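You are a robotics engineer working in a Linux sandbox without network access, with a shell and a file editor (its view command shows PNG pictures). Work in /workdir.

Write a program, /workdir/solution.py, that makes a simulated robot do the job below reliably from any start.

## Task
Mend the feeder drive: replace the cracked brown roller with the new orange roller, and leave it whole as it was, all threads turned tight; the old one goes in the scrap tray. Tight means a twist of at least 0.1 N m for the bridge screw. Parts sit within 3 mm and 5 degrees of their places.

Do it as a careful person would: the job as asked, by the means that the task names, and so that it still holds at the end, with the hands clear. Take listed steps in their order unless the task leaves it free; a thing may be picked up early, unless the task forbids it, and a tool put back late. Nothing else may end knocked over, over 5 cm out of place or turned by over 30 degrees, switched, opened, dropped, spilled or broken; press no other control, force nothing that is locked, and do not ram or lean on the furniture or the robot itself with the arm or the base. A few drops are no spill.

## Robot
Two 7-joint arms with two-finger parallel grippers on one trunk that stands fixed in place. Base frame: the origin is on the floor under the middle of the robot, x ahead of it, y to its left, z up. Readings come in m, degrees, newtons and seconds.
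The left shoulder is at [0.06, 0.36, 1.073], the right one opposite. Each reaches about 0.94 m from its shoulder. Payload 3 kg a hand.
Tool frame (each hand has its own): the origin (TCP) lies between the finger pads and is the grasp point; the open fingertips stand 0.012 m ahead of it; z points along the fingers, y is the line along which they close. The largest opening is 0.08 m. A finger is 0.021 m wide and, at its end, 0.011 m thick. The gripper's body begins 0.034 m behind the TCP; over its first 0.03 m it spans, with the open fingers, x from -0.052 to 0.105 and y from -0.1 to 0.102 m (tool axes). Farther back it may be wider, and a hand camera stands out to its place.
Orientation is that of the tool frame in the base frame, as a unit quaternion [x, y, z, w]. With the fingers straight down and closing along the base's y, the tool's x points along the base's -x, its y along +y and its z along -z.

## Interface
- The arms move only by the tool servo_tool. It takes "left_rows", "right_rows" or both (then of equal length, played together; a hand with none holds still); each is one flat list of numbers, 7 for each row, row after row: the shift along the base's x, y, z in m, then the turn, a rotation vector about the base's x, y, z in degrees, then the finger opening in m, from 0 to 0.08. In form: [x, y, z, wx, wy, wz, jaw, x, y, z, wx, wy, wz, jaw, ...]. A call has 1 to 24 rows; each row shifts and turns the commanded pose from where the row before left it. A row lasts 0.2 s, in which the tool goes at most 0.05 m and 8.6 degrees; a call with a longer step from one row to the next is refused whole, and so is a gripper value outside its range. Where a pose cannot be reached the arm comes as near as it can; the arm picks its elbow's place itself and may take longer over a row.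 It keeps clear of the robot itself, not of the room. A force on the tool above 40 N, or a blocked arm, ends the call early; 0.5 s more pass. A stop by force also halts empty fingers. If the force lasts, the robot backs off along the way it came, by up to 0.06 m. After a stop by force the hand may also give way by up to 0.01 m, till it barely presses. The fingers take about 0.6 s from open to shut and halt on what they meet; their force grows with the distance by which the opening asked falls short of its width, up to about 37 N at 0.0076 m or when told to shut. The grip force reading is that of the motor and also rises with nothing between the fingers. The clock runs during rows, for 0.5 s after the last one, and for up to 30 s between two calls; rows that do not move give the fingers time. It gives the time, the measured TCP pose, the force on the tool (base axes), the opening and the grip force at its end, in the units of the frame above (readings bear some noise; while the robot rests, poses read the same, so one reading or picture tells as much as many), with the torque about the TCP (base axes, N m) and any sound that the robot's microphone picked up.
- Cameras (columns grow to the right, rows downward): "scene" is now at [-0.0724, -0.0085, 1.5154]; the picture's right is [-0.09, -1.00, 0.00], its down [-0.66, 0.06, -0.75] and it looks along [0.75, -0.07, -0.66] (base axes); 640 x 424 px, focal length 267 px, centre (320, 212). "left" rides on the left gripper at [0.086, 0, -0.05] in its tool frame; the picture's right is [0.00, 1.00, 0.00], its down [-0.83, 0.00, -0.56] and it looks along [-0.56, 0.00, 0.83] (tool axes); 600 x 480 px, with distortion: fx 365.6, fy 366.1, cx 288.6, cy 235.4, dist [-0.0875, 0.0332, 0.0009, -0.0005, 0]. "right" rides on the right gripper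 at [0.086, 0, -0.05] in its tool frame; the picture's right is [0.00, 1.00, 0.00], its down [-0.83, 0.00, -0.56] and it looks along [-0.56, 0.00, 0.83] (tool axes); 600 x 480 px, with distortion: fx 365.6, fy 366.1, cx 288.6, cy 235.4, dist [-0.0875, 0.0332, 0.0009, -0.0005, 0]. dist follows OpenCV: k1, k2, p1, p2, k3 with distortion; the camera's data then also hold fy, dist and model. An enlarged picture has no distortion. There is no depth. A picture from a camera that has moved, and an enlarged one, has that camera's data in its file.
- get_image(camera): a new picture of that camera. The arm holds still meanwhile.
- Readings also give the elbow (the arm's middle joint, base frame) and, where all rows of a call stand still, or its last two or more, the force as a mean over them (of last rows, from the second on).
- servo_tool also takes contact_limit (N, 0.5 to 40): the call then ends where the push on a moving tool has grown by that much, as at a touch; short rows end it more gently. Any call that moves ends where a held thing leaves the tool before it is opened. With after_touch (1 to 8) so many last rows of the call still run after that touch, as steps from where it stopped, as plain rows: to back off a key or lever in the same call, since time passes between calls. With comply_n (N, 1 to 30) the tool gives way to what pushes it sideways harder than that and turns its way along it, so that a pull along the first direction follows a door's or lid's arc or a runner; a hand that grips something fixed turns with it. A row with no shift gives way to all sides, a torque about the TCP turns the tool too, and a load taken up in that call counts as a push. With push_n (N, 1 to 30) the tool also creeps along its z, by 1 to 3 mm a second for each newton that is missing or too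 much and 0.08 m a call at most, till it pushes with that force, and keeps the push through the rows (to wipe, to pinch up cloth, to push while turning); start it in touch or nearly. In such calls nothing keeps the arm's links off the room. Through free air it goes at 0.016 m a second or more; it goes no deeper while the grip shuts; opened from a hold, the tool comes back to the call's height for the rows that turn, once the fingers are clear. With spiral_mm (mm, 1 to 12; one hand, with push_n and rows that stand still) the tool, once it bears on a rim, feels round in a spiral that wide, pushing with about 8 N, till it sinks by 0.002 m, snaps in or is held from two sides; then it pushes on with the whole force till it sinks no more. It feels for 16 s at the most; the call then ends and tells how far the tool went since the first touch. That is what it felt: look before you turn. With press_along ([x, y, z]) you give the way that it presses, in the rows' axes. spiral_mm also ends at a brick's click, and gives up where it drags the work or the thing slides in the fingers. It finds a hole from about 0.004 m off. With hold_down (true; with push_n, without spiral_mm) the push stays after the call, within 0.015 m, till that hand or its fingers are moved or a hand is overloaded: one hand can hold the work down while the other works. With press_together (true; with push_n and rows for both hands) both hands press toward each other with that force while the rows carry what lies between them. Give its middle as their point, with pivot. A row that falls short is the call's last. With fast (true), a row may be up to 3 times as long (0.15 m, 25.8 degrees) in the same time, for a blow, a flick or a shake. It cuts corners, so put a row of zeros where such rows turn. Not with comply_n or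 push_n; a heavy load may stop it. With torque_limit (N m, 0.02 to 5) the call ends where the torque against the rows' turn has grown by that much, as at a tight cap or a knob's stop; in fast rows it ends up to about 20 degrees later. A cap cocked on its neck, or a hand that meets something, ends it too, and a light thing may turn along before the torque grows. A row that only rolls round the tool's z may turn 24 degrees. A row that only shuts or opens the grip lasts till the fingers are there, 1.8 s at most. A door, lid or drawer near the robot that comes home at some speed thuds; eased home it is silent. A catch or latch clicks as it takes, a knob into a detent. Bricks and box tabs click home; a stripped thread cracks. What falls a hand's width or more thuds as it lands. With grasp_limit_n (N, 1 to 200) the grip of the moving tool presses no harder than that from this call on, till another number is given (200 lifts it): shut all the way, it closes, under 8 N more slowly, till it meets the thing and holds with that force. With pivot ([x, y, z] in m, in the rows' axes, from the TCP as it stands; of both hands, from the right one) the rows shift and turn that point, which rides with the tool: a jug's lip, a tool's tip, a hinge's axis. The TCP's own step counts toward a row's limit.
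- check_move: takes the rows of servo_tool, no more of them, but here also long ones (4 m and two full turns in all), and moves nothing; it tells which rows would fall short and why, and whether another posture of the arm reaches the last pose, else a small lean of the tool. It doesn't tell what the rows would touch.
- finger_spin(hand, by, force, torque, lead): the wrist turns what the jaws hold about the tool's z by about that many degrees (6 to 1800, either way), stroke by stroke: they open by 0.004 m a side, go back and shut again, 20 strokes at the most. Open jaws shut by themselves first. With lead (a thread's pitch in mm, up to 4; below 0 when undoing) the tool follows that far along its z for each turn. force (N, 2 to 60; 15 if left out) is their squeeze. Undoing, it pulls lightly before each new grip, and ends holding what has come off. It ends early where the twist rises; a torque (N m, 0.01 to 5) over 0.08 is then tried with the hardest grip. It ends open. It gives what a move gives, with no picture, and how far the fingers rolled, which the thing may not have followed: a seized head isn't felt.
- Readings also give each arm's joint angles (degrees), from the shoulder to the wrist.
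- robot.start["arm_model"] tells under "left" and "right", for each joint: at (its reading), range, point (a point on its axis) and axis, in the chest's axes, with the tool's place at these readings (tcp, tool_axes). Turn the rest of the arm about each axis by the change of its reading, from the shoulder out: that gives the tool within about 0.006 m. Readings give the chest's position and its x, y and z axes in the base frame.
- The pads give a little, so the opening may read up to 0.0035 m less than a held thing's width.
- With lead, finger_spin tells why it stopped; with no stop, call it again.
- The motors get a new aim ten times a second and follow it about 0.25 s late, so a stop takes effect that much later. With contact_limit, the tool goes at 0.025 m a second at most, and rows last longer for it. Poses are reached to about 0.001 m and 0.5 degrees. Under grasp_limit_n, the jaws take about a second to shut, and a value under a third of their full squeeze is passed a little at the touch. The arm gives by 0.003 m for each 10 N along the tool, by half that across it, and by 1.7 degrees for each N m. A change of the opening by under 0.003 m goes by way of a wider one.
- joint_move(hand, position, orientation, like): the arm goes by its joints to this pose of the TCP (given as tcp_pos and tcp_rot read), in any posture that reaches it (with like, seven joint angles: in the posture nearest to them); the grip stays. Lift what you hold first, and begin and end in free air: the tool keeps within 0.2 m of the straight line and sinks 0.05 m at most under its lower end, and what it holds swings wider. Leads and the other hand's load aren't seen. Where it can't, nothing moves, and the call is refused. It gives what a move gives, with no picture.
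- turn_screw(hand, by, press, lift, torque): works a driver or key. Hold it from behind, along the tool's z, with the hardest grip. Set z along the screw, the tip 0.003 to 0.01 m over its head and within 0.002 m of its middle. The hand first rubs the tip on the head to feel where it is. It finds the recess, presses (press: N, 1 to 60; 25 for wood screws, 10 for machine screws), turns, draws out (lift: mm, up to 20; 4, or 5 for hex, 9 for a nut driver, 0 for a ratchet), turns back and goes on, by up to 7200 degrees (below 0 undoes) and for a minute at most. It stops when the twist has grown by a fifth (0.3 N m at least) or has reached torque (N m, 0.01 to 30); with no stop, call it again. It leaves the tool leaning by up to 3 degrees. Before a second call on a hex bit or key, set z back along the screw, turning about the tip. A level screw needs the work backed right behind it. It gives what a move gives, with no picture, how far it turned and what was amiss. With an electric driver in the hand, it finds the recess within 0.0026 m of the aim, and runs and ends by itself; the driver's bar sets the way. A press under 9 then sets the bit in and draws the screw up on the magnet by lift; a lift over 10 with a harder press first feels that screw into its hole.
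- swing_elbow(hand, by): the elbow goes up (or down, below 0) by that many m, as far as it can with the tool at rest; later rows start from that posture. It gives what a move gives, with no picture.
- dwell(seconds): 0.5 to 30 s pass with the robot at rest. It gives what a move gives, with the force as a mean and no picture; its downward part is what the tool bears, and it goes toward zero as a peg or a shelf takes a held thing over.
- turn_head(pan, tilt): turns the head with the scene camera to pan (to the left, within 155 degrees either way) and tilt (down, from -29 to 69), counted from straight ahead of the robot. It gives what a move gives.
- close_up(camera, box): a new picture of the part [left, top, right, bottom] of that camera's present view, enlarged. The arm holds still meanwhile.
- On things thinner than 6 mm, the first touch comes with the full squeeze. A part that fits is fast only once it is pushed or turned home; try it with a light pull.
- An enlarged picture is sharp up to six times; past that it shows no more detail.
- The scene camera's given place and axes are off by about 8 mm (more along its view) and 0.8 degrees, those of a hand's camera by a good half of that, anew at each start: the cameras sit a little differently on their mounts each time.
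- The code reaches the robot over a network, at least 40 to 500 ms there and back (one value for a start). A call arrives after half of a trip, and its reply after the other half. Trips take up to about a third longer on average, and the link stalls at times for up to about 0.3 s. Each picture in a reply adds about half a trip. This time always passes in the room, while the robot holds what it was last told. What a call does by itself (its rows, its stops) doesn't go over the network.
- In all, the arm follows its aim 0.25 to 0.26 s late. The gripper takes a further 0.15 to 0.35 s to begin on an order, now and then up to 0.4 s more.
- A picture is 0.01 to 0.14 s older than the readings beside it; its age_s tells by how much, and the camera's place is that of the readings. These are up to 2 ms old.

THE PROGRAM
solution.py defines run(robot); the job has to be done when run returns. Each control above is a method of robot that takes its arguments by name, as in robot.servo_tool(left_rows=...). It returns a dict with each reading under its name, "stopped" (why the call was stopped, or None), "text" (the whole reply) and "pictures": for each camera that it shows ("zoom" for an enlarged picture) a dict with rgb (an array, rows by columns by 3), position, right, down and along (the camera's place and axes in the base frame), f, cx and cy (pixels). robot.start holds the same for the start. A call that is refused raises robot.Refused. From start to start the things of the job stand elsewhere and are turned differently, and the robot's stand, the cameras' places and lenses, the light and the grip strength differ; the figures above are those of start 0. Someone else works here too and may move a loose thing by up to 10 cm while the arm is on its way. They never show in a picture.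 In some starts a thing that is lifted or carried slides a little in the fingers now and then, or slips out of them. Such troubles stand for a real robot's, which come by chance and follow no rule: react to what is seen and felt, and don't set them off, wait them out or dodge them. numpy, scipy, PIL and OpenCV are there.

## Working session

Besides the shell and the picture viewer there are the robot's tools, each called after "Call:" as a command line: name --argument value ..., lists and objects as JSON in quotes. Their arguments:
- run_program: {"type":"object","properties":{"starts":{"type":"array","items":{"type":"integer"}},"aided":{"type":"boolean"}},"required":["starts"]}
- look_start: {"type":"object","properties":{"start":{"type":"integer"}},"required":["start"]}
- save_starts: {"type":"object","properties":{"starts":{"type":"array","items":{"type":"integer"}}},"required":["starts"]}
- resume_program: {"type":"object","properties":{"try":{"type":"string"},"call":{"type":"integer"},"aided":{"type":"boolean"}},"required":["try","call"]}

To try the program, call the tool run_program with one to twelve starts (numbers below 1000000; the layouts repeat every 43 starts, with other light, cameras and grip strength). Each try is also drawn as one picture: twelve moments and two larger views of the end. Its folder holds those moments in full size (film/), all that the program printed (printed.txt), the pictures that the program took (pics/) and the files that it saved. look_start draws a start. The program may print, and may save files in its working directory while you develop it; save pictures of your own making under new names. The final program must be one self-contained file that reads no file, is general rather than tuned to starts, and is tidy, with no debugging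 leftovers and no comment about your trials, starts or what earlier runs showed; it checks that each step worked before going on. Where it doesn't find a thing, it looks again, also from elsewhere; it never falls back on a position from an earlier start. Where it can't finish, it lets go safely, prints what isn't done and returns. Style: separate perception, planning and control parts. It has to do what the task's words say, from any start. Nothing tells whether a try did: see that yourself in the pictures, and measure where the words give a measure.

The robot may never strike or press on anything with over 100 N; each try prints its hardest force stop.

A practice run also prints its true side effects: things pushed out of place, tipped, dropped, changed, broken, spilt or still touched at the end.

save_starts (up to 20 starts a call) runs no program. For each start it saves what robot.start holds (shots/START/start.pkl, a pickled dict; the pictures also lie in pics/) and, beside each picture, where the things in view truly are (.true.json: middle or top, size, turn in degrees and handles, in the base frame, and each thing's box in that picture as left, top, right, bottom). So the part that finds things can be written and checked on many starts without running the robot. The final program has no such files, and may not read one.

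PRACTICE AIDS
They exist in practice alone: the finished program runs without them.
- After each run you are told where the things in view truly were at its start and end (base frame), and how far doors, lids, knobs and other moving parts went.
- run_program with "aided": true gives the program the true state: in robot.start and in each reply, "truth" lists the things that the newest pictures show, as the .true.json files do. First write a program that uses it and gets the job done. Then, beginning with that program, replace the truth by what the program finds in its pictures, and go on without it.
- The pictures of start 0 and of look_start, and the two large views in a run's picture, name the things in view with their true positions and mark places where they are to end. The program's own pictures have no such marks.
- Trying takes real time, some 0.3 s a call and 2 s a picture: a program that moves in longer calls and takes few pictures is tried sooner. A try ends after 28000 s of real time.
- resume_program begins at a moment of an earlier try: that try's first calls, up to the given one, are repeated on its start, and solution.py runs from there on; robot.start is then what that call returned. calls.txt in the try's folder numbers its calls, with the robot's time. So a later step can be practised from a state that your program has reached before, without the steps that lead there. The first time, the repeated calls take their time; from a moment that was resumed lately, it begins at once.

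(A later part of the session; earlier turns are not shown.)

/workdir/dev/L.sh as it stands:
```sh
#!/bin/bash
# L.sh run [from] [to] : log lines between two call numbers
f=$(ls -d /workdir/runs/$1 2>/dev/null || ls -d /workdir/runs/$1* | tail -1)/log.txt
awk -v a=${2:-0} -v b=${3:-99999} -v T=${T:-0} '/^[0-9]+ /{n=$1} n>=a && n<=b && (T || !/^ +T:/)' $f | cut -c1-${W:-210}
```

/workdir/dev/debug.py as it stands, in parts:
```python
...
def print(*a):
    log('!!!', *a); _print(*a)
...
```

```bash
cd /workdir; cat src/1_geometry.py src/2_things.py; cat dev/e2.py; cat /tmp/x.py
```

```text
"""Mend the feeder drive: swap its cracked roller for the new one.

The fingers undo and run in the two bridge screws, and the screwdriver tightens them. What comes off the drive
waits on the bench beside it. Lengths are in metres and angles in degrees; a pose is a 4 x 4 matrix.
"""
from dataclasses import dataclass
from functools import cached_property
from itertools import product

import cv2
import numpy as np
from numpy.linalg import inv, norm
from scipy.ndimage import distance_transform_edt, gaussian_filter1d
from scipy.spatial import ConvexHull
from scipy.spatial.transform import Rotation


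# ======================================================================================================================
# Geometry
# ======================================================================================================================

def pose(position=(0, 0, 0), rotation=np.eye(3)):
    matrix = np.eye(4)
    matrix[:3, :3], matrix[:3, 3] = rotation, position
    return matrix


def turn(axis, angle):
    return Rotation.from_euler(axis, angle, degrees=True).as_matrix()


def flat(position, yaw=0):
    return pose(position, turn("z", yaw))


def twist(step):
    return pose(step[:3], Rotation.from_rotvec(step[3:], degrees=True).as_matrix())


def raised(frame, height):
    return pose((0, 0, height)) @ frame


def apply(frame, points):
    return np.asarray(points, float) @ frame[:3, :3].T + frame[:3, 3]


def heading(vector):
    return np.degrees(np.arctan2(vector[1], vector[0]))


def yaw_of(frame):
    return heading(frame[:, 0])


def tilt_of(frame):
    return np.degrees(np.arccos(np.clip(frame[2, 2], -1, 1)))


def pitch_of(tool):
    """How far a hand is tipped about the fingers' closing line."""
    return np.degrees(np.arctan2(tool[2, 0], -tool[2, 2]))


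def lean_of(tool):
    """How far a hand is from pointing straight down."""
    return 180 - tilt_of(tool)


def is_flat(frame):
    return abs(frame[2, 2]) > 0.999


def levelled(frame):
    return flat(frame[:3, 3], yaw_of(frame))


def wrap(angle, middle=0, period=360):
    return (angle - middle + period / 2) % period + middle - period / 2


def align(source, target):
    """The smallest rotation that turns one direction into another."""
    return Rotation.align_vectors([target], [source])[0].as_matrix()


def grid(xs, ys, zs):
    return np.array([(x, y, z) for x in np.ravel(xs) for y in np.ravel(ys) for z in np.ravel(zs)], float)


def rectangle(xs, ys, z):
    return grid(xs, ys, z)[[0, 2, 3, 1]]


def circle(radius, centre=(0, 0, 0), count=32):
    angles = np.linspace(0, 2 * np.pi, count, endpoint=False)
    return radius * np.c_[np.cos(angles), np.sin(angles), np.zeros(count)] + centre


def cylinder(radius, bottom, top):
    return np.vstack([circle(radius, (0, 0, bottom)), circle(radius, (0, 0, top))])


# ======================================================================================================================
# The things: a thing's frame lies in the middle of its underside
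# ======================================================================================================================

BENCH = 0.74
AREA = ((0.45, 1.1), (-0.62, 0.52))
BITE = 0.0065  # from the grasp point to where the pads bear


@dataclass(eq=False)
class Thing:
    name: str
    top: np.ndarray  # points that cover it from above
    colour: str = ""


@dataclass
class Piece:
    """A convex piece of a part."""
    corners: np.ndarray
    colour: str
    marks: list = ()  # polygons that show on its top or, at z = 0, on its underside, each with its colour


@dataclass(eq=False, kw_only=True)
class Part(Thing):
    """A thing that can be picked up from wherever it lies."""
    pieces: list  # from the bottom up
    grip: float  # height of the grasp point over its underside
    width: float  # the opening while it is held
    jaw: float  # the opening that fits round it on its seat
    rests: list  # the tilts, about its y and x axes, in which it may come to rest
    steady: float  # the tilt from which it surely drops back upright
    seat: np.ndarray = None  # its pose on the drive
    mouth: float = 0.055  # height over the bench at which it meets its pin or hole

    @property
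    def height(self):
        return self.top[0, 2]

    @property
    def radius(self):
        return self.top[:, :2].max(axis=0).min()

    @property
    def oblong(self):
        return self.top[:, :2].max() > 2 * self.radius

    @cached_property
    def corners(self):
        return np.vstack([piece.corners for piece in self.pieces])

    @property
    def waist(self):
        """The point that belongs between the pads, however it lies."""
        return np.array([0, 0, self.grip - BITE])

    def lowest(self, frame):
        return apply(frame, self.corners)[:, 2].min()


def slab(length, width, height):
    return grid(np.arange(-length / 2, length / 2 + 1e-6, 0.002), np.arange(-width / 2, width / 2 + 1e-6, 0.002), height)


def disc(radius, height):
    points = slab(2 * radius, 2 * radius, height)
    return points[norm(points[:, :2], axis=1) <= radius]


PLATE_TOP, PIN_TOP, BRIDGE_TOP, HEAD_TOP = 0.016, 0.055, 0.051, 0.056
ROLLER_PIN, POSTS = 0.0225, (0.07, -0.07)
STROKE, LEAD = 244, 0.0007  # what the fingers turn a screw by in one grip, and how far that moves it
THREAD = 1200  # what a screw takes at the least before its head comes down on the bridge
TWIST = 0.27  # N m that a screw is tightened to
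HOLDER_TOP, DRIVER_TOP, DRIVER_GRIP = 0.07, 0.209, 0.183

BLOCK = Thing("black block", slab(0.02, 0.044, 0.05) - (0.096, 0, 0))
DRIVE = Thing("feeder drive", np.vstack([
    slab(0.22, 0.11, PLATE_TOP), BLOCK.top, slab(0.012, 0.024, 0.04) + (0, 0.04, 0),
    disc(0.023, 0.04) - (ROLLER_PIN, 0, 0), *(disc(0.009, 0.047) + (u, 0, 0) for u in POSTS),
    *(disc(0.004, PIN_TOP) + (u, 0, 0) for u in (ROLLER_PIN, -ROLLER_PIN))]))
TRAY = Thing("scrap tray", slab(0.13, 0.1, 0.03), "red")
HOLDER = Thing("holder", disc(0.04, HOLDER_TOP))
DRIVER = Thing("screwdriver", np.vstack([HOLDER.top, disc(0.018, DRIVER_TOP)]), "yellow")


def ring(name, colour, radius, height, core, **fields):
    marks = [(circle(core, (0, 0, z), 20), "any") for z in (0, height)]
    return Part(name, disc(radius, height), colour, rests=[(0, tilt) for tilt in (0, 20, 45, 70, 90)], steady=45,
                pieces=[Piece(cylinder(radius - 0.0002, 0.0003, height - 0.0003), colour, marks)], **fields)


BRIDGE = Part("bridge", np.vstack([slab(0.016, 0.022, 0.021), slab(0.164, 0.024, 0.004)]), "black",
              pieces=[Piece(grid((-0.082, 0.082), (-0.012, 0.012), (0, 0.004)), "any",
                            [(rectangle((-0.082, 0.082), (-0.012, 0.012), 0.004), "any")] +
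                            [(circle(0.004, (x, 0, z), 20), "dark") for x in (*POSTS, ROLLER_PIN, -ROLLER_PIN) for z in (0, 0.004)]),
                      Piece(grid((-0.0076, 0.0076), (-0.011, 0.011), (0.004, 0.0192)), "dark")],
              seat=flat((0, 0, 0.047)), grip=0.0228, width=0.0153, jaw=0.03,
              rests=[(0, 0), (8, 0), (17, 0), (0, 25), (0, 90), (8, 90), (-8, 90)], steady=60)
SPACER = ring("spacer", "yellow", 0.01, 0.009, 0.0043, seat=flat((ROLLER_PIN, 0, 0.037)), grip=0.0135, width=0.0186, jaw=0.032)
OLD_ROLLER, NEW_ROLLER = (
    ring(name, colour, 0.018, 0.018, 0.009, seat=flat((ROLLER_PIN, 0, 0.019), 65), grip=0.017, width=0.035, jaw=0.046)
    for name, colour in (("cracked roller", "brown"), ("new roller", "orange")))
SCREWS = [Part("screw", disc(0.006, 0.012), "edge",
               pieces=[Piece(np.vstack([circle(0.0021), cylinder(0.0029, 0.0008, 0.008)]), "any", [(circle(0.0021, count=12), "any")]),
                       Piece(np.vstack([cylinder(0.0055, 0.008, 0.011), circle(0.0044, (0, 0, 0.012))]), "any",
                             [(circle(0.0044, (0, 0, 0.012)), "any")])],
               seat=flat((u, 0, 0.047)), grip=0.0168, width=0.0095, jaw=0.019, mouth=BRIDGE_TOP,
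               rests=[(0, tilt) for tilt in (0, 71, 90, 180)], steady=5) for u in POSTS]


def barrel(colour, *sections):
    """A round piece of the lying screwdriver, from pairs of a distance toward its tip and a radius."""
    return Piece(apply(DRIVER_AXIS, np.vstack([circle(radius, (0, 0, along), 16) for along, radius in sections])), colour)


DRIVER_AXIS = pose((0, 0, 0.016), turn("x", -93.5))
FALLEN_TIP = apply(DRIVER_AXIS, (0, 0, 0.164))
FALLEN = Part("fallen screwdriver", np.vstack([slab(0.032, 0.104, 0.032) + (0, 0.005, 0), slab(0.004, 0.108, 0.014) + (0, 0.11, 0)]),
              "black", pieces=[barrel("yellow", (-0.031, 0.016), (-0.04, 0.0135), (-0.046, 0.005)),
                               barrel("any", (0.057, 0.0027), (0.163, 0.0027)),
                               barrel("yellow", (0.033, 0.013), (0.053, 0.0135), (0.057, 0.01)),
                               barrel("dark", (0.032, 0.013), (0.012, 0.016), (-0.031, 0.016))],
              grip=0.017, width=0.031, jaw=0.046, rests=[(0, tilt) for tilt in (0, -8, -16, 10)], steady=60)


# emulated drops inside the whole job
import zlib
_drop = {'left': None, 'plan': {}}
_play = Hand.play
def play(self, rows, **o):
    name = self.load and self.load.name
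    if name is None: _drop['left'] = None
    elif _drop['left'] is None and _drop['plan'].get(name):
        _drop['left'] = _drop['plan'][name].pop(0) or 9
    if name and _drop['left'] is not None and not o.keys() & {'push_n', 'contact_limit'}:
        rows = [np.array(r) for r in rows]
        for k, r in enumerate(rows):
            _drop['left'] -= norm(r[:3])
            if _drop['left'] < 0:
                rows = rows[:k + 4]
                for q in rows[max(0, k - 1):]: q[6] = self.gap + 0.006
                _drop['left'] = None; lost = self.load; self.load = None
                _play(self, rows); self.grip(0)
                print('dropped', lost.name, _state['n'])
                raise Setback('the %s slipped (emulated)' % lost.name)
    return _play(self, rows, **o)
Hand.play = play
_steps = Job.steps
def steps(self):
    rng = np.random.default_rng(zlib.crc32(self.robot.start['pictures']['scene']['rgb'].tobytes()) + SEED)
    _drop['plan'] = PLAN(lambda a, b: rng.uniform(a, b))
    return KEEP(self, _steps(self))
Job.steps = steps
SEED = 0
PLAN = lambda u: {'screwdriver': [u(.08, .4), u(.15, .5)]}
def KEEP(self, S):
    def once():
        self.take_driver() if not self.tight else None
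        self.tight.add(1)
        if self.right.load is DRIVER: self.sight_drive(axis_upright(self.right.held[:3, 3], (.07, 0, 0.075), 110))
        self.return_driver(); self.tight.clear()
    return S[:2] + [('driver', once), ('driver2', once)]
```

```bash
cd /workdir; dev/L.sh 047_start4 25 75
```

```text
25 l recover.withdraw.grip t66 [ 451.8  450.3 1080.1] y0/0.0 F [-0.3, -0.5, -0.4] Mz 0.03 g 0.0801 
26 r recover.withdraw.grip t68 [ 792.2 -472.7  934.7] y15/0.2 F [-0.4, 0.5, -0.6] Mz 0.03 g 0.0191 
27 r recover.withdraw.move t70 [ 791.3 -472.6  985.9] y15/0.2 F [-0.5, -0.2, 0.2] Mz 0.01 g 0.0191 
28 r take_driver.sight_driver.travel t72 [ 781.6 -401.4  984.4] y15/0.4 F [0.1, 0.5, 0.8] Mz -0.01 g 0.06 
29 get_image right take_driver.sight_driver
      search yellow [ 741. -443.  740.] y0 q0.00
30 r find.leads.travel t75 [ 699.8 -402.9  938.1] y0/0.1 F [-0.5, 0.8, 0.7] Mz 0.0 g 0.08 
31 get_image right pick_up.find.leads
      search yellow [ 601. -582.  740.] y-180 q0.00
      search yellow [ 601. -582.  740.] y-180 q0.00
32 r find.leads.travel t82 [ 781.  -481.5  940.9] y90/0.2 F [0.8, 0.8, 0.0] Mz 0.0 g 0.08 
33 get_image right pick_up.find.leads
      search yellow [ 601. -582.  740.] y-180 q0.00
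      search yellow [ 601. -582.  740.] y-180 q0.00
34 l leads.overviews.travel t88 [ 448.2  448.6 1079.6] y0/0.0 F [-0.2, -0.1, 0.9] Mz 0.0 g 0.0801 
35 r leads.overviews.travel t92 [ 452.8 -447.4 1079.7] y0/0.1 F [-0.6, -1.2, -0.3] Mz 0.0 g 0.08 
36 close_up scene find.leads.overviews
      search yellow [ 679. -622.  740.] y-124 q0.36
37 r pick_up.find.travel t100 [ 680.7 -621.4  907.3] y-34/0.1 F [-0.4, -0.3, 0.2] Mz -0.01 g 0.0557 
38 get_image right pick_up.find.measure
      fit fit_part [ 677.  -629.   750.5] y-0.2/0.0 q0.08 d [-2.5 -7.4  0. ]
      fit fit_part [ 676.5 -630.4  750.5] y0.7/0.0 q0.07 d [-0.4 -1.4  0. ]
      search yellow [ 699. -614.  740.] y-172 q0.61
      locate fallen screwdriver None
      search yellow [ 655. -622.  740.] y-116 q0.24
39 r leads.overviews.travel t115 [ 550.9 -350.3 1118.9] y-0/0.2 F [0.5, -0.2, 0.3] Mz 0.03 g 0.0557 
40 get_image right find.leads.overviews
41 r leads.overviews.travel t120 [ 451.7 -450.6 1080.3] y0/0.2 F [-0.1, -0.2, -0.2] Mz 0.0 g 0.0557 
      search yellow [ 717. -694.  740.] y8 q1.27
42 r pick_up.find.travel t127 [ 715.9 -693.4  907.4] y98/0.3 F [-0.2, 0.3, -0.2] Mz 0.0 g 0.0557 
43 get_image right pick_up.find.measure
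      fit fit_part [ 727.4 -699.8  750.5] y2.4/0.0 q0.45 d [10.  -6.2 -0. ]
      fit fit_part [ 727.5 -699.8  750.5] y2.4/0.0 q0.46 d [ 0.  0. -0.]
      search yellow [ 721. -702.  740.] y8 q1.35
      locate fallen screwdriver (array([ 727.6, -700.7,  756.7]), 'y10/0 q0.42')
44 r pick_up.find.travel t137 [ 728.3 -701.3  906. ] y101/0.1 F [1.1, -0.9, -0.5] Mz -0.01 g 0.0557 
45 get_image right pick_up.find.measure
      fit fit_part [ 727.5 -701.8  751.2] y0.2/0.0 q0.49 d [-0.1 -1.1 -0. ]
      fit fit_part [ 727.5 -701.8  751.2] y0.2/0.0 q0.50 d [ 0.  0. -0.]
46 r retrieve_driver.pick_up.travel t140 [ 728.8 -703.5  784.4] y101/0.1 F [-1.0, 0.0, 0.2] Mz 0.02 g 0.0557 
47 r retrieve_driver.pick_up.feel t143 [ 727.5 -699.3  757.9] y101/0.1 F [0.9, -0.7, -0.5] Mz 0.01 g 0.0557 
48 r retrieve_driver.pick_up.grip t144 [ 727.6 -699.2  758.2] y101/0.1 F [-0.1, 0.8, -1.1] Mz -0.01 g 0.0329 
49 r retrieve_driver.pick_up.move t146 [ 727.5 -701.3  769.8] y101/0.1 F [0.9, 0.9, -1.4] Mz 0.0 g 0.0329 
50 r sight_driver.retrieve_driver.travel t151 [ 580.5 -401.4  800.9] y176/0.0 F [0.4, 0.1, -0.7] Mz -0.01 g 0.0329 
51 r sight_driver.retrieve_driver.move t155 [ 579.6 -400.9 1060.4] y176/0.1 F [0.0, 0.2, -0.6] Mz -0.01 g 0.0329 
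52 r sight_driver.retrieve_driver.move t161 [ 754.7 -401.4 1001.1] y177/74.7 F [-1.1, 0.5, -1.3] Mz 0.01 g 0.0329 right hand out of reach, approached as far as the arm can: row 10 (row 10: joint 5 at its end (1
53 r sight_driver.retrieve_driver.move t162 [ 754.9 -401.1 1001.5] y177/74.8 F [0.3, -0.4, 0.3] Mz -0.01 g 0.0329 right hand out of reach, approached as far as the arm can: row 1 (row 1: joint 5 at its end (1 i
!!! Trying to driver: the right hand can't get where it should
54 l recover.withdraw.grip t164 [ 447.9  450.1 1080.5] y0/0.0 F [0.6, 0.8, 0.8] Mz 0.0 g 0.0801 
55 r recover.withdraw.move t166 [ 755.9 -401.  1048.8] y177/74.8 F [0.0, -0.3, -1.3] Mz -0.03 g 0.0329 
56 r withdraw.lay_down.travel t168 [ 754.8 -402.1  998.2] y177/74.8 F [-0.1, -0.2, -1.0] Mz 0.0 g 0.0329 right hand out of reach, approached as far as the arm can: row 4 (row 4: joint 5 at its end (1 is at the 
57 r withdraw.lay_down.travel t169 [ 755.2 -401.7  996.4] y177/74.8 F [0.7, 0.6, -1.1] Mz -0.03 g 0.0329 right hand out of reach, approached as far as the arm can: row 1 (row 1: joint 5 at its end (1 is at the 
!!! Trying to driver: the right hand can't get where it should
58 l recover.withdraw.grip t170 [ 447.9  450.  1080.5] y0/0.0 F [-0.5, 0.0, -0.3] Mz -0.02 g 0.0801 
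59 r recover.withdraw.move t173 [ 755.8 -401.5 1046. ] y177/74.6 F [-0.1, 0.1, -1.2] Mz -0.01 g 0.0329 
60 r withdraw.lay_down.travel t175 [ 756.3 -403.4  994.2] y177/74.3 F [0.0, 0.5, -1.0] Mz 0.0 g 0.0329 right hand out of reach, approached as far as the arm can: row 3 (row 3: joint 5 at its end (1 is at the sh
61 r withdraw.lay_down.travel t176 [ 756.7 -403.3  992.4] y177/74.2 F [0.7, 0.5, -0.4] Mz -0.02 g 0.0329 right hand out of reach, approached as far as the arm can: row 1 (row 1: joint 5 at its end (1 is at the 
!!! Trying to driver: the right hand can't get where it should
62 l recover.withdraw.grip t177 [ 447.9  450.  1080.5] y0/0.0 F [0.2, 0.2, -0.4] Mz -0.01 g 0.0801 
63 r recover.withdraw.move t179 [ 754.7 -403.3 1041.8] y177/74.2 F [-0.1, 0.2, -0.6] Mz 0.01 g 0.0329 
64 r withdraw.lay_down.travel t186 [ 757.  -484.8  843.6] y163/39.2 F [0.8, 0.7, -0.6] Mz 0.02 g 0.0326 
65 r withdraw.lay_down.travel t190 [ 761.6 -573.5  783. ] y147/0.2 F [-0.1, 0.0, -0.5] Mz 0.02 g 0.0325 
66 r withdraw.lay_down.feel t192 [ 761.6 -572.1  763.4] y147/0.2 F [-0.6, -0.3, -0.6] Mz -0.01 g 0.0321 stopped in row 8 (right hand): touch
67 r withdraw.lay_down.grip t194 [ 762.1 -573.7  763.5] y147/0.2 F [-0.7, -0.3, -0.3] Mz 0.0 g 0.0463 
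68 r withdraw.lay_down.move t195 [ 762.3 -572.8  804.1] y147/0.2 F [0.0, -0.2, -0.4] Mz 0.0 g 0.0463 
69 r take_driver.sight_driver.travel t201 [ 779.9 -405.3  971.1] y15/0.3 F [-0.1, 0.8, -0.6] Mz 0.01 g 0.0604 
70 r take_driver.sight_driver.travel t202 [ 779.9 -404.3  983.2] y15/0.4 F [0.2, -0.5, 0.1] Mz 0.0 g 0.0604 
71 get_image right take_driver.sight_driver
      search yellow [ 741. -443.  740.] y0 q0.00
72 r pick_up.find.travel t209 [ 765.3 -574.5  906.9] y147/0.4 F [-0.7, -0.1, -0.4] Mz -0.02 g 0.0562 
73 get_image right pick_up.find.measure
      fit fit_part [ 756.  -570.8  750.5] y-2.3/0.0 q0.45 d [-9.   4.2 -0. ]
      fit fit_part [ 756.1 -570.8  750.5] y-2.3/0.0 q0.45 d [ 0.  0. -0.]
      search yellow [ 757. -567.  740.] y56 q1.35
      locate fallen screwdriver (array([ 756.5, -571.1,  756.7]), 'y54/0 q0.46')
74 r pick_up.find.travel t218 [ 758. -572.  908.] y144/0.3 F [0.0, -1.0, 0.4] Mz -0.03 g 0.0562 
75 get_image right pick_up.find.measure
      fit fit_part [ 757.1 -571.9  751.2] y0.0/0.0 q0.44 d [ 0.6 -0.8 -0. ]
      fit fit_part [ 757.1 -571.9  751.2] y0.0/0.0 q0.44 d [-0.  0. -0.]
```

```bash
cd /workdir; for s in 0 2 4; do echo == $s; W=520 dev/L.sh 047_start$s 0 400 | grep -E "retrieve_driver\.(move|travel|feel)|holster" | head -5; done; python3 - <<'E'
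import pickle
s=pickle.load(open('shots/0/start.pkl','rb'))
m=s['arm_model']['right']
for k,v in m.items(): print(k,v)
E
cat reach.py | head -60
```

```text
== 0
66 r sight_driver.retrieve_driver.travel t160 [ 578.6 -351.   801.1] y180/0.2 F [0.2, 0.0, -1.9] Mz 0.03 g 0.0291 
67 r sight_driver.retrieve_driver.move t164 [ 577.6 -350.9 1061.6] y180/0.2 F [0.6, 0.3, -0.2] Mz 0.02 g 0.0291 
68 r sight_driver.retrieve_driver.move t169 [ 795.9 -350.5 1005.6] y181/74.6 F [0.0, -0.7, -0.6] Mz 0.01 g 0.0291 right hand out of reach, approached as far as the arm can: row 12 (row 12: joint 5 at its end (1 is at the shoulder); short by 0.016 m and 5.0 degrees)
88 r sight_driver.retrieve_driver.travel t224 [ 580.3 -352.4  802. ] y180/0.4 F [0.1, 0.5, -0.8] Mz 0.01 g 0.0331 
89 r sight_driver.retrieve_driver.move t228 [ 579.1 -351.3 1060.3] y180/0.4 F [-0.2, 0.4, -0.8] Mz 0.02 g 0.0331 
== 2
82 r sight_driver.retrieve_driver.travel t208 [ 600.9 -285.4  788.5] y20/0.2 F [0.0, -0.6, -1.7] Mz 0.01 g 0.0326 
83 r sight_driver.retrieve_driver.travel t210 [ 580.3 -302.7  799.5] y5/0.4 F [-0.4, 0.2, -1.4] Mz -0.01 g 0.0326 
84 r sight_driver.retrieve_driver.move t213 [ 580.  -303.1 1059.6] y5/0.1 F [-0.3, 0.2, -0.7] Mz 0.0 g 0.0326 
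85 r sight_driver.retrieve_driver.move t218 [ 753.  -302.1 1000.5] y5/74.7 F [0.6, 0.2, -0.5] Mz 0.01 g 0.0326 right hand out of reach, approached as far as the arm can: row 10 (row 10: joint 5 at its end (1 is at the shoulder); short by 0.009 m and 3.0 degrees)
86 r sight_driver.retrieve_driver.move t219 [ 752.8 -302.2 1000.6] y5/74.8 F [0.5, 0.0, -1.4] Mz 0.0 g 0.0326 right hand out of reach, approached as far as the arm can: row 1 (row 1: joint 5 at its end (1 is at the shoulder); short by 0.01 m and 4.0 degrees)
== 4
50 r sight_driver.retrieve_driver.travel t151 [ 580.5 -401.4  800.9] y176/0.0 F [0.4, 0.1, -0.7] Mz -0.01 g 0.0329 
51 r sight_driver.retrieve_driver.move t155 [ 579.6 -400.9 1060.4] y176/0.1 F [0.0, 0.2, -0.6] Mz -0.01 g 0.0329 
52 r sight_driver.retrieve_driver.move t161 [ 754.7 -401.4 1001.1] y177/74.7 F [-1.1, 0.5, -1.3] Mz 0.01 g 0.0329 right hand out of reach, approached as far as the arm can: row 10 (row 10: joint 5 at its end (1 is at the shoulder); short by 0.008 m and 4.0 degrees)
53 r sight_driver.retrieve_driver.move t162 [ 754.9 -401.1 1001.5] y177/74.8 F [0.3, -0.4, 0.3] Mz -0.01 g 0.0329 right hand out of reach, approached as far as the arm can: row 1 (row 1: joint 5 at its end (1 is at the shoulder); short by 0.009 m and 4.0 degrees)
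80 r sight_driver.retrieve_driver.travel t232 [ 578.2 -403.5  800.9] y176/0.5 F [-0.6, -0.1, -0.6] Mz -0.02 g 0.0328 
import pickle,json,numpy as np
for s in range(20):
    th={}
    for c in ['scene','left','right']:
        for t in json.load(open(f'shots/{s}/pics/000_{c}.true.json'))['things']:
            th[t['name']]=t
    b=th['feeder drive base'];c=np.array(b['centre'][:2]);y=np.radians(b['yaw']);u=np.array([np.cos(y),np.sin(y)])
    R=np.array([.06,-.36]);L=np.array([.06,.36])
    f=lambda p:'R%.3f L%.3f'%(np.linalg.norm(p-R),np.linalg.norm(p-L))
    print(s,'scrA',f(c-.07*u),'| scrB',f(c+.07*u),'| knob',f(c),'| roller',f(c+.0225*u),'| tray',f(np.array(th['scrap tray']['centre'][:2])),'| new',f(np.array(th['new orange roller']['centre'][:2])), th.get('leaflet',{}).get('centre'))
import cv2
p=json.load(open('runs/003_start2/pics/002_zoom.json'))
for u,v in [(393,124),(454,124)]:
    d=np.array(p['along'])+np.array(p['right'])*(u-p['cx'])/p['f']+np.array(p['down'])*(v-p['cy'])/p['f']
    o=np.array(p['position']);print(o+d*(0.75-o[2])/d[2])Traceback (most recent call last):
  File "<stdin>", line 3, in <module>
KeyError: 'arm_model'
```

```bash
cd /workdir; cat src/3_perception.py
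```

```text
# ======================================================================================================================
# Perception
# ======================================================================================================================

class View:
    """A picture with the model of the camera that took it."""

    def __init__(self, picture, frame=None):
        axes = Rotation.from_matrix(np.column_stack([picture[key] for key in ("right", "down", "along")]))
        self.frame = pose(picture["position"], axes.as_matrix()) if frame is None else frame
        self.image = picture["rgb"].astype(np.float32)
        self.size = np.array(self.image.shape[1::-1])
        self.focal = np.array([picture["f"], picture.get("fy", picture["f"])])
        self.centre = np.array([picture["cx"], picture["cy"]])
        self.distortion = np.array(picture.get("dist", np.zeros(5)), float)
        self.clear = np.ones(self.image.shape[:2], np.uint8)

    def mask_fingers(self, tool, gap):
        for side in (1, -1):
            pad = grid((-0.0105, 0.0105), (0, 0.011), (0.012, -0.008))
            shank = np.vstack([grid((-0.0105, 0.0105), (0.004, 0.015), -0.004), grid((-0.012, 0.012), (0.006, 0.032), -0.045)])
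            for body in (pad, shank):
                pixels = self.project(apply(tool, (body + (0, gap / 2, 0)) * (1, side, 1)))
                cv2.fillConvexPoly(self.clear, cv2.convexHull(pixels.astype(np.int32)), 0)

    def project(self, points):
        local = apply(inv(self.frame), points)
        x, y = np.moveaxis(local[..., :2] / np.maximum(local[..., 2:], 0.01), -1, 0)
        k1, k2, p1, p2, k3 = self.distortion
        r2 = np.minimum(x * x + y * y, 4)
        gain = 1 + r2 * (k1 + r2 * (k2 + r2 * k3))
        bent = [x * gain + 2 * p1 * x * y + p2 * (r2 + 2 * x * x), y * gain + 2 * p2 * x * y + p1 * (r2 + 2 * y * y)]
        return np.stack(bent, -1) * self.focal + self.centre

    def ray(self, pixel):
        bent = (np.asarray(pixel, float) - self.centre) / self.focal
        straight = cv2.undistortPoints(bent.reshape(1, 1, 2), np.eye(3), self.distortion).ravel()
        return self.frame[:3, :3] @ np.r_[straight, 1]

    def sees(self, points, border=8):
        pixels = self.project(points)
        inside = np.all((pixels > border) & (pixels < self.size - border), axis=-1)
        column, row = np.clip(pixels, 0, self.size - 1).astype(int).T
        return inside & (self.clear[row, column] > 0)

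    def sample(self, pixels, image=None):
        pixels = np.clip(pixels - 0.5, -9, 9999).astype(np.float32)
        return cv2.remap(self.image if image is None else image, pixels[..., 0], pixels[..., 1], cv2.INTER_CUBIC)

    @cached_property
    def features(self):
        """Maps of brightness, of edge strength and of each colour, free of the camera's colour cast."""
        smooth = cv2.GaussianBlur(self.image, (0, 0), 0.8)
        greys = smooth[np.ptp(smooth, axis=2) < 0.3 * smooth.max(axis=2)]
        tint = np.median(greys[greys.sum(axis=1) >= np.median(greys.sum(axis=1))], axis=0)
        red, green, blue = np.moveaxis(smooth / tint, 2, 0)
        total = red + green + blue + 0.1
        redness, yellowness, light = (red - green) / total, (green - blue) / total, np.log(total / 3.1)
        strength, hue = np.hypot(redness, yellowness), np.degrees(np.arctan2(yellowness, redness))
        maps = {"light": light, "redness": redness,
                "edge": np.minimum(np.hypot(*np.gradient(light)), 0.06) / 0.06,
                "black": np.clip(-light, 0, 1) * np.clip(cv2.blur(redness - yellowness, (5, 5)) / 0.06, 0.15, 1) * (cv2.dilate(redness, np.ones((5, 5))) < 0.13),
                "red": (strength > 0.17) & (hue > -25) & (hue < 12),
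                "orange": (strength > 0.26) & (hue > 13) & (hue < 47),
                "yellow": (strength > 0.13) & (hue > 48) & (hue < 95),
                "brown": (strength > 0.08) & (strength < 0.28) & (hue > -10) & (hue < 40) & (light < -0.3)}
        return {name: values.astype(np.float32) * self.clear for name, values in maps.items()}


# ---- Coarse search. A clue says that a feature is higher at some points of a thing than at others, and by how much.

def line(start, end, count=9):
    return np.linspace(start, end, count)


def clues_for(thing):
    if thing is DRIVE:
        beside = line((-0.08, -0.031, PLATE_TOP), (0.085, -0.03, PLATE_TOP))
        rim = np.vstack([line((-0.1, -0.051, PLATE_TOP), (0.1, -0.051, PLATE_TOP), 3), beside,
                         line((0.1, -0.04, PLATE_TOP), (0.1, 0.04, PLATE_TOP), 5)])
        surround = np.vstack([line((-0.1, -0.075, 0), (0.1, -0.075, 0)), line((0.13, -0.04, 0), (0.13, 0.04, 0), 5)])
        white = line((-0.074, -0.044, PLATE_TOP), (-0.006, -0.044, PLATE_TOP))
        red = line((0.041, -0.043, PLATE_TOP), (0.079, -0.043, PLATE_TOP))
        return [("light", white, beside, 0.6), ("light", surround, rim, 0.6), ("redness", red, beside[5:], 0.17),
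                ("redness", red, line((0.041, -0.064, PLATE_TOP), (0.079, -0.064, PLATE_TOP)), 0.17)]
    if thing is TRAY:
        return [("red", grid(np.linspace(-0.058, 0.058, 7), np.linspace(-0.043, 0.043, 5), 0.02),
                 np.vstack([grid((-0.08, 0.08), np.linspace(-0.04, 0.04, 5), 0.02),
                            grid(np.linspace(-0.05, 0.05, 5), (-0.065, 0.065), 0.02)]), 0.9)]
    if thing is DRIVER:
        return [("yellow", circle(0.009, (0, 0, 0.195), 8), circle(0.035, (0, 0, 0.195), 8), 0.9),
                ("light", circle(0.035, (0, 0, 0.15), 8), circle(0.005, (0, 0, 0.15), 8), 0.8)]
    middle = (0, 0, 0.75 * thing.height)
    if thing is BRIDGE:
        return [("black", circle(0.003, middle, 6), circle(0.02, middle, 12), 0.5)]
    if thing is FALLEN:
        handle, shaft = line((0, -0.02, 0.024), (0, 0.02, 0.024)), line((0, 0.075, 0.01), (0, 0.12, 0.01))
        return [("yellow", circle(0.006, (0, 0.044, 0.024), 8), circle(0.027, (0, 0.044, 0.024), 12), 0.8),
                ("black", handle, np.vstack([handle + (x, 0, 0) for x in (-0.028, 0.028)]), 0.35),
                ("edge", shaft, np.vstack([shaft + (x, 0, 0) for x in (-0.016, 0.016)]), 0.6)]
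    if thing in SCREWS:
        return [("edge", circle(0.0025, middle, 8), circle(0.014, middle, 16), 0.8)]
    return [(thing.colour, circle(0.6 * thing.radius, middle, 12), circle(1.9 * thing.radius, middle, 12), 0.9)]


def search(view, clues, area, yaws=(0,), step=0.003, doubted=()):
    """The level pose within an area that meets the clues best, and how well: about 1 where the thing is.

    Places that are doubted count for less.
    """
    margin = int(max(norm(points[:, :2], axis=1).max() for clue in clues for points in clue[1:3]) / step) + 1
    xs, ys = (np.arange(low - margin * step, high + margin * step, step) for low, high in area)
    distance = norm(view.frame[:3, 3] - (xs.mean(), ys.mean(), BENCH))
    cell, layers = np.ones([int(step * view.focal[0] / distance / 2) * 2 + 1] * 2, np.uint8), {}

    def mean_at(feature, points, yaw):
        key = feature, points[0, 2]
        if key not in layers:
            pixels = view.project(grid(xs, ys, BENCH + key[1])).reshape(len(xs), len(ys), 2)
            image = cv2.dilate(view.features[feature], cell) if feature == "edge" else view.features[feature]
            layers[key] = cv2.GaussianBlur(view.sample(pixels, cv2.blur(image, cell.shape)), (0, 0), 0.6)
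        cells = np.rint(points @ turn("z", yaw).T / step).astype(int) + margin
        rows, columns = len(xs) - 2 * margin, len(ys) - 2 * margin
        return sum(layers[key][i:i + rows, j:j + columns] for i, j, _ in cells) / len(cells)

    best, found = -1, None
    for yaw in yaws:
        met = [np.clip((mean_at(feature, high, yaw) - mean_at(feature, low, yaw)) / full, 0, 1.5)
               for feature, high, low, full in clues]
        score = cv2.GaussianBlur(np.prod(met, axis=0) ** (1 / len(met)), (0, 0), 0.6)
        for x, y in doubted:
            score[np.hypot(xs[margin:-margin, None] - x, ys[margin:-margin] - y) < 0.02] *= 0.6
        if score.max() > best:
            i, j = np.unravel_index(score.argmax(), score.shape)
            best, found = score.max(), flat((xs[i + margin], ys[j + margin], BENCH), yaw)
    return found, best


def around(frame, span):
    return [(value - span, value + span) for value in frame[:2, 3]]


def spot(view, thing, area=AREA, doubted=()):
    """Where a thing stands, to a few millimetres of what the camera tells, or None."""
    yaws = {DRIVE: range(-180, 180, 4), FALLEN: range(-180, 180, 4), TRAY: range(-180, 0, 10)}.get(thing, (0,))
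    found, score = search(view, clues_for(thing), area, yaws, 0.002 if isinstance(thing, Part) else 0.003, doubted)
    return found if score > (0.35 if isinstance(thing, Part) else 0.5) else None


# ---- Fine fit. An edge is a row: a point, the direction there, and the colour by which the inner side stands out.

TINTS = {"light": np.full(3, 1 / 3), "dark": np.full(3, -1 / 3), "any": np.zeros(3),
         "red": np.array([1, -0.5, -0.5]), "brown": np.array([1, -0.5, -0.5]),
         "orange": np.array([1, -0.2, -0.8]), "yellow": np.array([0.5, 0.5, -1])}


def segments(starts, ends, tint, spacing):
    """Evenly spaced edges along straight lines."""
    steps = ends - starts
    counts = np.maximum(1, np.rint(norm(steps, axis=1) / spacing)).astype(int)
    shares = np.concatenate([(np.arange(count) + 0.5) / count for count in counts])[:, None]
    starts, steps = np.repeat(starts, counts, axis=0), np.repeat(steps, counts, axis=0)
    return np.c_[starts + shares * steps, steps / norm(steps, axis=1, keepdims=True), np.tile(TINTS[tint], (len(steps), 1))]


def loop(corners, tint, spacing=0.004):
    """The edges of a polygon that runs counter-clockwise."""
    return segments(corners, np.roll(corners, -1, axis=0), tint, spacing)


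def spacing_in(view, frame):
    return 4 * norm(frame[:3, 3] - view.frame[:3, 3]) / view.focal[0]


def outline(view, frame, points, tint):
    """The silhouette of a convex body."""
    return loop(points[ConvexHull(view.project(apply(frame, points))).vertices[::-1]], tint, spacing_in(view, frame))


def averted(view, frame, edges, margin=0):
    """For the edges of a top face: whether the wall below is turned away from the camera."""
    camera = apply(inv(frame), view.frame[:3, 3])
    return np.sum((camera - edges[:, :3]) * np.cross(edges[:, 3:6], (0, 0, 1)), axis=1) < margin


def drive_edges(view, frame, closed):
    plate = loop(rectangle((-0.11, 0.11), (-0.055, 0.055), 0.0145), "dark", 0.011)
    edges = [loop(rectangle((-0.08, 0), (-0.0494, -0.0382), PLATE_TOP), "light"),
             loop(rectangle((0.035, 0.085), (-0.0498, -0.0358), PLATE_TOP), "red"), plate[averted(view, frame, plate)]]
    if closed:
        bridge = loop(rectangle((-0.082, 0.082), (-0.012, 0.012), BRIDGE_TOP), "light", 0.006)
        edges.append(bridge[averted(view, frame, bridge, 0.04)])
    else:
        edges += [loop(circle(0.0025, (u, 0, 0.047), 10), "dark") for u in POSTS]
    return np.vstack(edges)


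def part_edges(view, frame, pieces):
    """The outlines of a part's pieces and the marks on their faces, as far as they show."""
    camera_z = apply(inv(frame), view.frame[:3, 3])[2]
    edges, nearer = [], []
    for piece in pieces[::-1] if camera_z > 0 else pieces:
        marks = [loop(mark, tint, spacing_in(view, frame)) for mark, tint in piece.marks
                 if camera_z > mark[0, 2] > 0 or camera_z < mark[0, 2] == 0]
        shown = np.vstack([outline(view, frame, piece.corners, piece.colour), *marks])
        for hull in nearer:
            shown = shown[np.any(view.project(apply(frame, shown[:, :3])) @ hull[:, :2].T + hull[:, 2] > 2, axis=1)]
        edges.append(shown)
        nearer.append(ConvexHull(view.project(apply(frame, piece.corners))).equations)
    return np.vstack(edges)


def pad_edges(gap):
    """The outer edges of the two finger pads, in the tool's frame."""
    lines = np.array([((86, 27, 108.4), (86, 77, 108.4)), ((86, 94, 95), (87, 94, -35)),
                      ((73, 80, -48), (-67, 80, -48)), ((-81, 67, -48), (-81, 33, -48))]) * 1e-4 + (0, gap / 2, 0)
    lines = np.vstack([lines[:, ::-1], lines * (1, -1, 1)])
    return segments(lines[:, 0], lines[:, 1], "dark", 0.0013)


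def in_picture(view, frame, edges):
    """The edges' pixels and their outward normals."""
    pixels = view.project(apply(frame, edges[:, :3]))
    along = view.project(apply(frame, edges[:, :3] + 1e-4 * edges[:, 3:6])) - pixels
    return pixels, along[:, ::-1] * (-1, 1) / norm(along, axis=1, keepdims=True)


def contrast(steps, edges):
    return np.where(edges[:, 6:].any(axis=1), np.sum(steps * edges[:, 6:], axis=-1), np.abs(steps).mean(axis=-1))


def best_shift(view, frame, edges, freedom):
    """The shift, along the first two free axes and in units of their freedom, that meets the most edges, and their mean step."""
    pixels, normals = in_picture(view, frame, edges)
    axes = np.flatnonzero(freedom[:3] > 0.001)[:2]
    flows = np.array([in_picture(view, frame @ pose(np.eye(3)[axis] * freedom[axis]), edges)[0] - pixels for axis in axes])
    ranges = [np.linspace(-1, 1, 2 * int(min(30, norm(flow, axis=1).mean() / 1.5)) + 3) for flow in flows]
    shifts = np.stack(np.meshgrid(*ranges), -1).reshape(-1, len(axes))
    inner, outer = (view.sample(pixels + np.tensordot(shifts, flows, 1) + normals * side) for side in (-1.5, 1.5))
    steps = np.clip(contrast(inner - outer, edges), -20, 20).mean(axis=1)
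    return shifts[steps.argmax()] @ np.eye(6)[axes], steps.max()


def trace(view, frame, edges, reach):
    """For each edge the strongest step within reach across it: its pixel, the normal, and whether there is one."""
    pixels, normals = in_picture(view, frame, edges)
    offsets = np.arange(-reach - 2, reach + 2.01, 0.5)
    across = pixels + normals * offsets[:, None, None]
    profile = sum(view.sample(across + normals[:, ::-1] * (side, -side)) for side in (-1, 0, 1)) / 3
    steps = contrast(-2 * gaussian_filter1d(profile, 1.2, axis=0, order=1), edges)
    peak = steps[4:-4].argmax(axis=0) + 4
    before, top, after = (steps[peak + side, np.arange(len(edges))] for side in (-1, 0, 1))
    offset = offsets[peak] + 0.5 * np.clip(0.5 * (before - after) / np.minimum(before - 2 * top + after, -1e-6), -1, 1)
    return pixels + normals * offset[:, None], normals, (top > 3) & (peak > 4) & (peak < len(offsets) - 5)


def fit(view, guess, edges, freedom):
    """Fits edges to a picture. Returns the pose and the share of the edges that lie on a step in the picture.

    freedom is how far the guess may be off, along and about its own three axes.
    """
    edges = edges[view.sees(apply(guess, edges[:, :3]))]
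    if len(edges) < 20:
        return guess, 0
    freedom = np.array(freedom)
    change = best_shift(view, guess, edges, freedom)[0]
    for reach in (8, 5, 3, 2, 2):
        pixels, normals, found = trace(view, guess @ twist(change * freedom), edges, reach)
        scale = max(0.25, reach / 6 - 0.2)

        def distances(values):
            offsets = view.project(apply(guess @ twist(values * freedom), edges[:, :3])) - pixels
            return np.sum(offsets * normals, axis=1)[found]

        apart, step = distances(change), np.zeros(6)
        slopes = np.column_stack([distances(change + unit / 100) - apart for unit in np.eye(6)]) * 100
        for _ in range(12):
            weighted = slopes.T / (scale ** 2 + (apart + slopes @ step) ** 2)
            step = -np.linalg.solve(weighted @ slopes + np.eye(6), weighted @ apart + change)
        change = change + step
    return guess @ twist(change * freedom), np.sum(np.abs(distances(change)) < 0.8) / len(edges)


def best_fit(view, guesses, edges, freedom, least):
    """The best fit from several guesses, or None if too small a share of its edges is met."""
    best = None
    for guess in guesses:
        found, share = fit(view, guess, edges, freedom)
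        if share > least:
            best, least = found, share
        if share > 0.75:
            break
    return best


def fit_drive(view, guess, closed, tilt=0.1):
    guesses = [guess @ flat((0, 0, 0), yaw) for yaw in (0, 1.5, -1.5, 3, -3)]
    return best_fit(view, guesses, drive_edges(view, guess, closed), (0.012, 0.012, 0.01, tilt, tilt, 2.5), 0.45)


def anchored_edges(view, pieces, anchor, local):
    """A part's edges in the frame of an anchor, in which it has a local pose."""
    edges = part_edges(view, anchor @ local, pieces)
    return np.c_[apply(local, edges[:, :3]), edges[:, 3:6] @ local[:3, :3].T, edges[:, 6:]]


def fit_part(view, pieces, anchor, local, freedom):
    """Fits a part that is free to shift along and to turn about the axes of an anchor."""
    for _ in range(2):
        anchor, share = fit(view, anchor, anchored_edges(view, pieces, anchor, local), freedom)
    return anchor @ local, share


def fit_resting(view, part, guess):
    """Fits a part that rests about as guessed. One that lies flat stays so, and at its height."""
    anchor, rise, tilt = pose(apply(guess, part.waist)), 0.003, 8
    local = inv(anchor) @ guess
    if is_flat(guess):
        local, rise, tilt = pose(rotation=align(guess[:3, 2], (0, 0, np.sign(guess[2, 2])))) @ local, 1e-5, 1e-3
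    return fit_part(view, part.pieces, anchor, local, (0.006, 0.006, rise, tilt, tilt, 3 if part.oblong else tilt))


def supports(part, point):
    """The heights at which a part may rest with its middle at a point of the drive's frame."""
    inside = min(0.11 - abs(point[0]), 0.055 - abs(point[1]))
    rules = [(0, inside < 0.012 or part.oblong), (PLATE_TOP, inside > -0.012), (0.037, inside > 0.02), (BRIDGE_TOP, inside > 0.02)]
    if part.seat is not None:
        rules.append((part.seat[2, 3], norm(point[:2] - part.seat[:2, 3]) < 0.01))
    return [height for height, holds in rules if holds]


def colour_spot(part, place):
    """The point at which a part shows its colour. The bridge does so on whichever face of its knob is up."""
    corners = apply(place, part.pieces[-1].corners)
    return np.r_[corners.mean(axis=0)[:2], corners[:, 2].max() if part is BRIDGE else corners[:, 2].mean()]


def colour_met(view, part, place):
    """From 0 to 1, how far the picture has a part's colour where it should."""
    pixels = view.project(circle(0.004 if part is BRIDGE else 0.6 * part.radius, colour_spot(part, place), 12))
    return np.clip(view.sample(pixels[None], view.features[part.colour]).mean(), 0, 1)


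def locate(view, part, point, drive):
    """The pose of a part that shows at a point, whatever it rests on and in whichever way, or None."""
    camera, freedom = view.frame[:3, 3], np.array([0.8, 0.8, 0, 0, 0, 0]) * part.radius
    best, best_score = None, 0.57
    for level, (pitch, roll) in product((0, PLATE_TOP, 0.019, 0.037, 0.047, BRIDGE_TOP), part.rests):
        guesses = []
        for yaw in range(0, 360, 4 if part.oblong else 20 if roll % 180 else 360):
            local = pose(rotation=turn("xyz", (roll, pitch, yaw)))
            local = pose(-colour_spot(part, local)) @ local
            height = BENCH + level - part.lowest(local)
            anchor = pose(camera + (point - camera) * (height - camera[2]) / (point[2] - camera[2]))
            if level in supports(part, (inv(drive) @ anchor)[:3, 3]):
                edges = anchored_edges(view, part.pieces, anchor, local)
                shift, step = best_shift(view, anchor, edges[::len(edges) // 60 + 1], freedom)
                guess = anchor @ twist(shift * freedom) @ local
                guesses.append((step * (0.4 + colour_met(view, part, guess)), guess))
        for _, guess in sorted(guesses, key=lambda guess: guess[0])[-2:]:
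            found, share = fit_resting(view, part, guess)
            score = share + (0.2 if part is FALLEN else 0.08) * is_flat(found) + 0.4 * colour_met(view, part, found) - 20 * abs(part.lowest(found) - BENCH - level)
            if score > best_score:
                best, best_score = found, score
    return best


def agree(part, first, second):
    """Whether two poses of a part are alike, as far as its looks tell."""
    axes = np.abs(np.sum(first[:3, :3] * second[:3, :3], axis=0))
    apart = norm(apply(first, part.waist) - apply(second, part.waist))
    return apart < 0.005 and axes[2] > 0.96 and (axes[0] > 0.996 or not part.oblong)


def confirm(view, part, place):
    """A part's pose if it is plainly where it's thought to be, else None."""
    found, share = fit_resting(view, part, place)
    return found if share > 0.42 and agree(part, found, place) else None


def fit_held(view, part, tool, held):
    """A held part's pose in the tool's frame: as before, unless it has plainly slid or tipped. None if it doesn't show."""
    pieces, tilt = (part.pieces[1:], 1e-3) if part is BRIDGE else (part.pieces, 5)
    found, share = fit_part(view, pieces, tool, held, (1e-5, 3e-4, 0.008, 1e-3, tilt, 1e-3))
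    found = inv(tool) @ found
    if share < 0.25:
        return None
    return found if abs(found[2, 3] - held[2, 3]) > 0.003 or lean_of(found) > 8 else held


def fit_cap(view, guess):
    """Where the standing screwdriver's yellow cap is, or None."""
    cap = np.vstack([cylinder(0.0148, 0.183, 0.203), circle(0.011, (0, 0, DRIVER_TOP))])
    found, share = fit(view, guess, outline(view, guess, cap, "yellow"), (0.006, 0.006, 1e-5, 1e-3, 1e-3, 1e-3))
    return found if share > 0.2 else None


def tip_pixel(view, guess):
    """The pixel of the held screwdriver's dark tip, which shows over bare bench at the top of its shaft, or None."""
    millimetre = 0.001 * view.focal[0] / apply(inv(view.frame), guess)[2]
    light = view.features["light"]
    blurred, apart = cv2.blur(light, (int(3 * millimetre),) * 2), int(6 * millimetre)
    beside = np.min([np.roll(blurred, shift, axis) for shift, axis in ((apart, 1), (-apart, 1), (apart, 0))], axis=0)
    darker = (beside - blurred)[apart:-apart, apart:-apart]
    row, column = np.unravel_index(darker.argmax(), darker.shape)
    tip = light[row:row + 2 * apart, column:column + 2 * apart] < blurred[row + apart, column + apart] + darker.max() / 2
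    top = np.argmax(tip.sum(axis=1) > 2.5 * millimetre)
    columns = np.nonzero(tip[top + int(1.5 * millimetre):top + int(4 * millimetre)])[1]
    if darker.max() < 0.3 or not columns.size:
        return None
    return np.array([column + columns.mean() + 0.5, row + top - 0.2 * millimetre])


def fit_pads(view, tool, gap):
    """The tool's pose as the camera sees it, or None."""
    guesses = [pose(view.frame[:3, 2] * depth) @ tool for depth in (0, 0.004, -0.004, 0.008, -0.008, 0.012, -0.012)]
    return best_fit(view, guesses, pad_edges(gap), (0.012, 0.012, 0.005, 1e-3, 1e-3, 0.6), 0.7)


def find_drive(view, guess, closed, tilt=0.1):
    found = fit_drive(view, guess, closed, tilt)
    if found is None:
        guess = spot(view, DRIVE, around(guess, 0.13))
        found = None if guess is None else fit_drive(view, guess, closed, tilt)
    return found


def holds_roller(view, tray):
    """Whether a roller's bright bush shows in the tray."""
    top = (0, 0, 0.004 + OLD_ROLLER.height)
    return search(view, [("light", circle(0.0065, top, 8), circle(0.014, top, 12), 0.6)], around(tray, 0.035))[1] > 0.45


# ---- The rest of the bench

CELL, NO_BENCH, LOW, TALL = 0.005, 0.001, 0.025, 0.27
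CELLS = np.stack(np.meshgrid(*(np.arange(low, high, CELL) for low, high in AREA), [BENCH], indexing="ij"), -1)[:, :, 0]


def silhouettes(view, places):
    mask = np.zeros_like(view.clear)
    for thing, frame in places.items():
        body = apply(frame, np.vstack([thing.top, thing.top * (1, 1, 0)]))
        cv2.fillConvexPoly(mask, cv2.convexHull(view.project(body).astype(np.int32)), 1)
    return mask


def clutter(view, places):
    """For each cell the height of whatever stands there, apart from the things at these places."""
    known = cv2.dilate(silhouettes(view, places), np.ones((13, 13), np.uint8))
    smooth = cv2.morphologyEx(np.uint8(view.features["edge"] < 0.5), cv2.MORPH_OPEN, np.ones((3, 3), np.uint8))
    labels = cv2.connectedComponents(smooth, connectivity=4)[1]
    beside = cv2.dilate(known, np.ones((15, 15), np.uint8)) > known
    bench = labels == np.bincount(labels[beside & (labels > 0)]).argmax()
    bench &= np.abs(view.features["light"] - np.median(view.features["light"][bench])) < 0.35
    bench = cv2.morphologyEx(bench | known, cv2.MORPH_CLOSE, np.ones((5, 5), np.uint8))
    bare = view.sample(view.project(CELLS), bench.astype(np.float32)) > 0.5
    standing = np.uint8(np.maximum.accumulate(bare, axis=0) & ~bare)
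    standing = cv2.morphologyEx(standing, cv2.MORPH_OPEN, np.ones((3, 3), np.uint8))
    tall = cv2.morphologyEx(standing, cv2.MORPH_OPEN, cv2.getStructuringElement(cv2.MORPH_ELLIPSE, (17, 17)))
    return np.select([tall > 0, standing > 0, ~bare], [TALL, LOW, NO_BENCH], 0)
```

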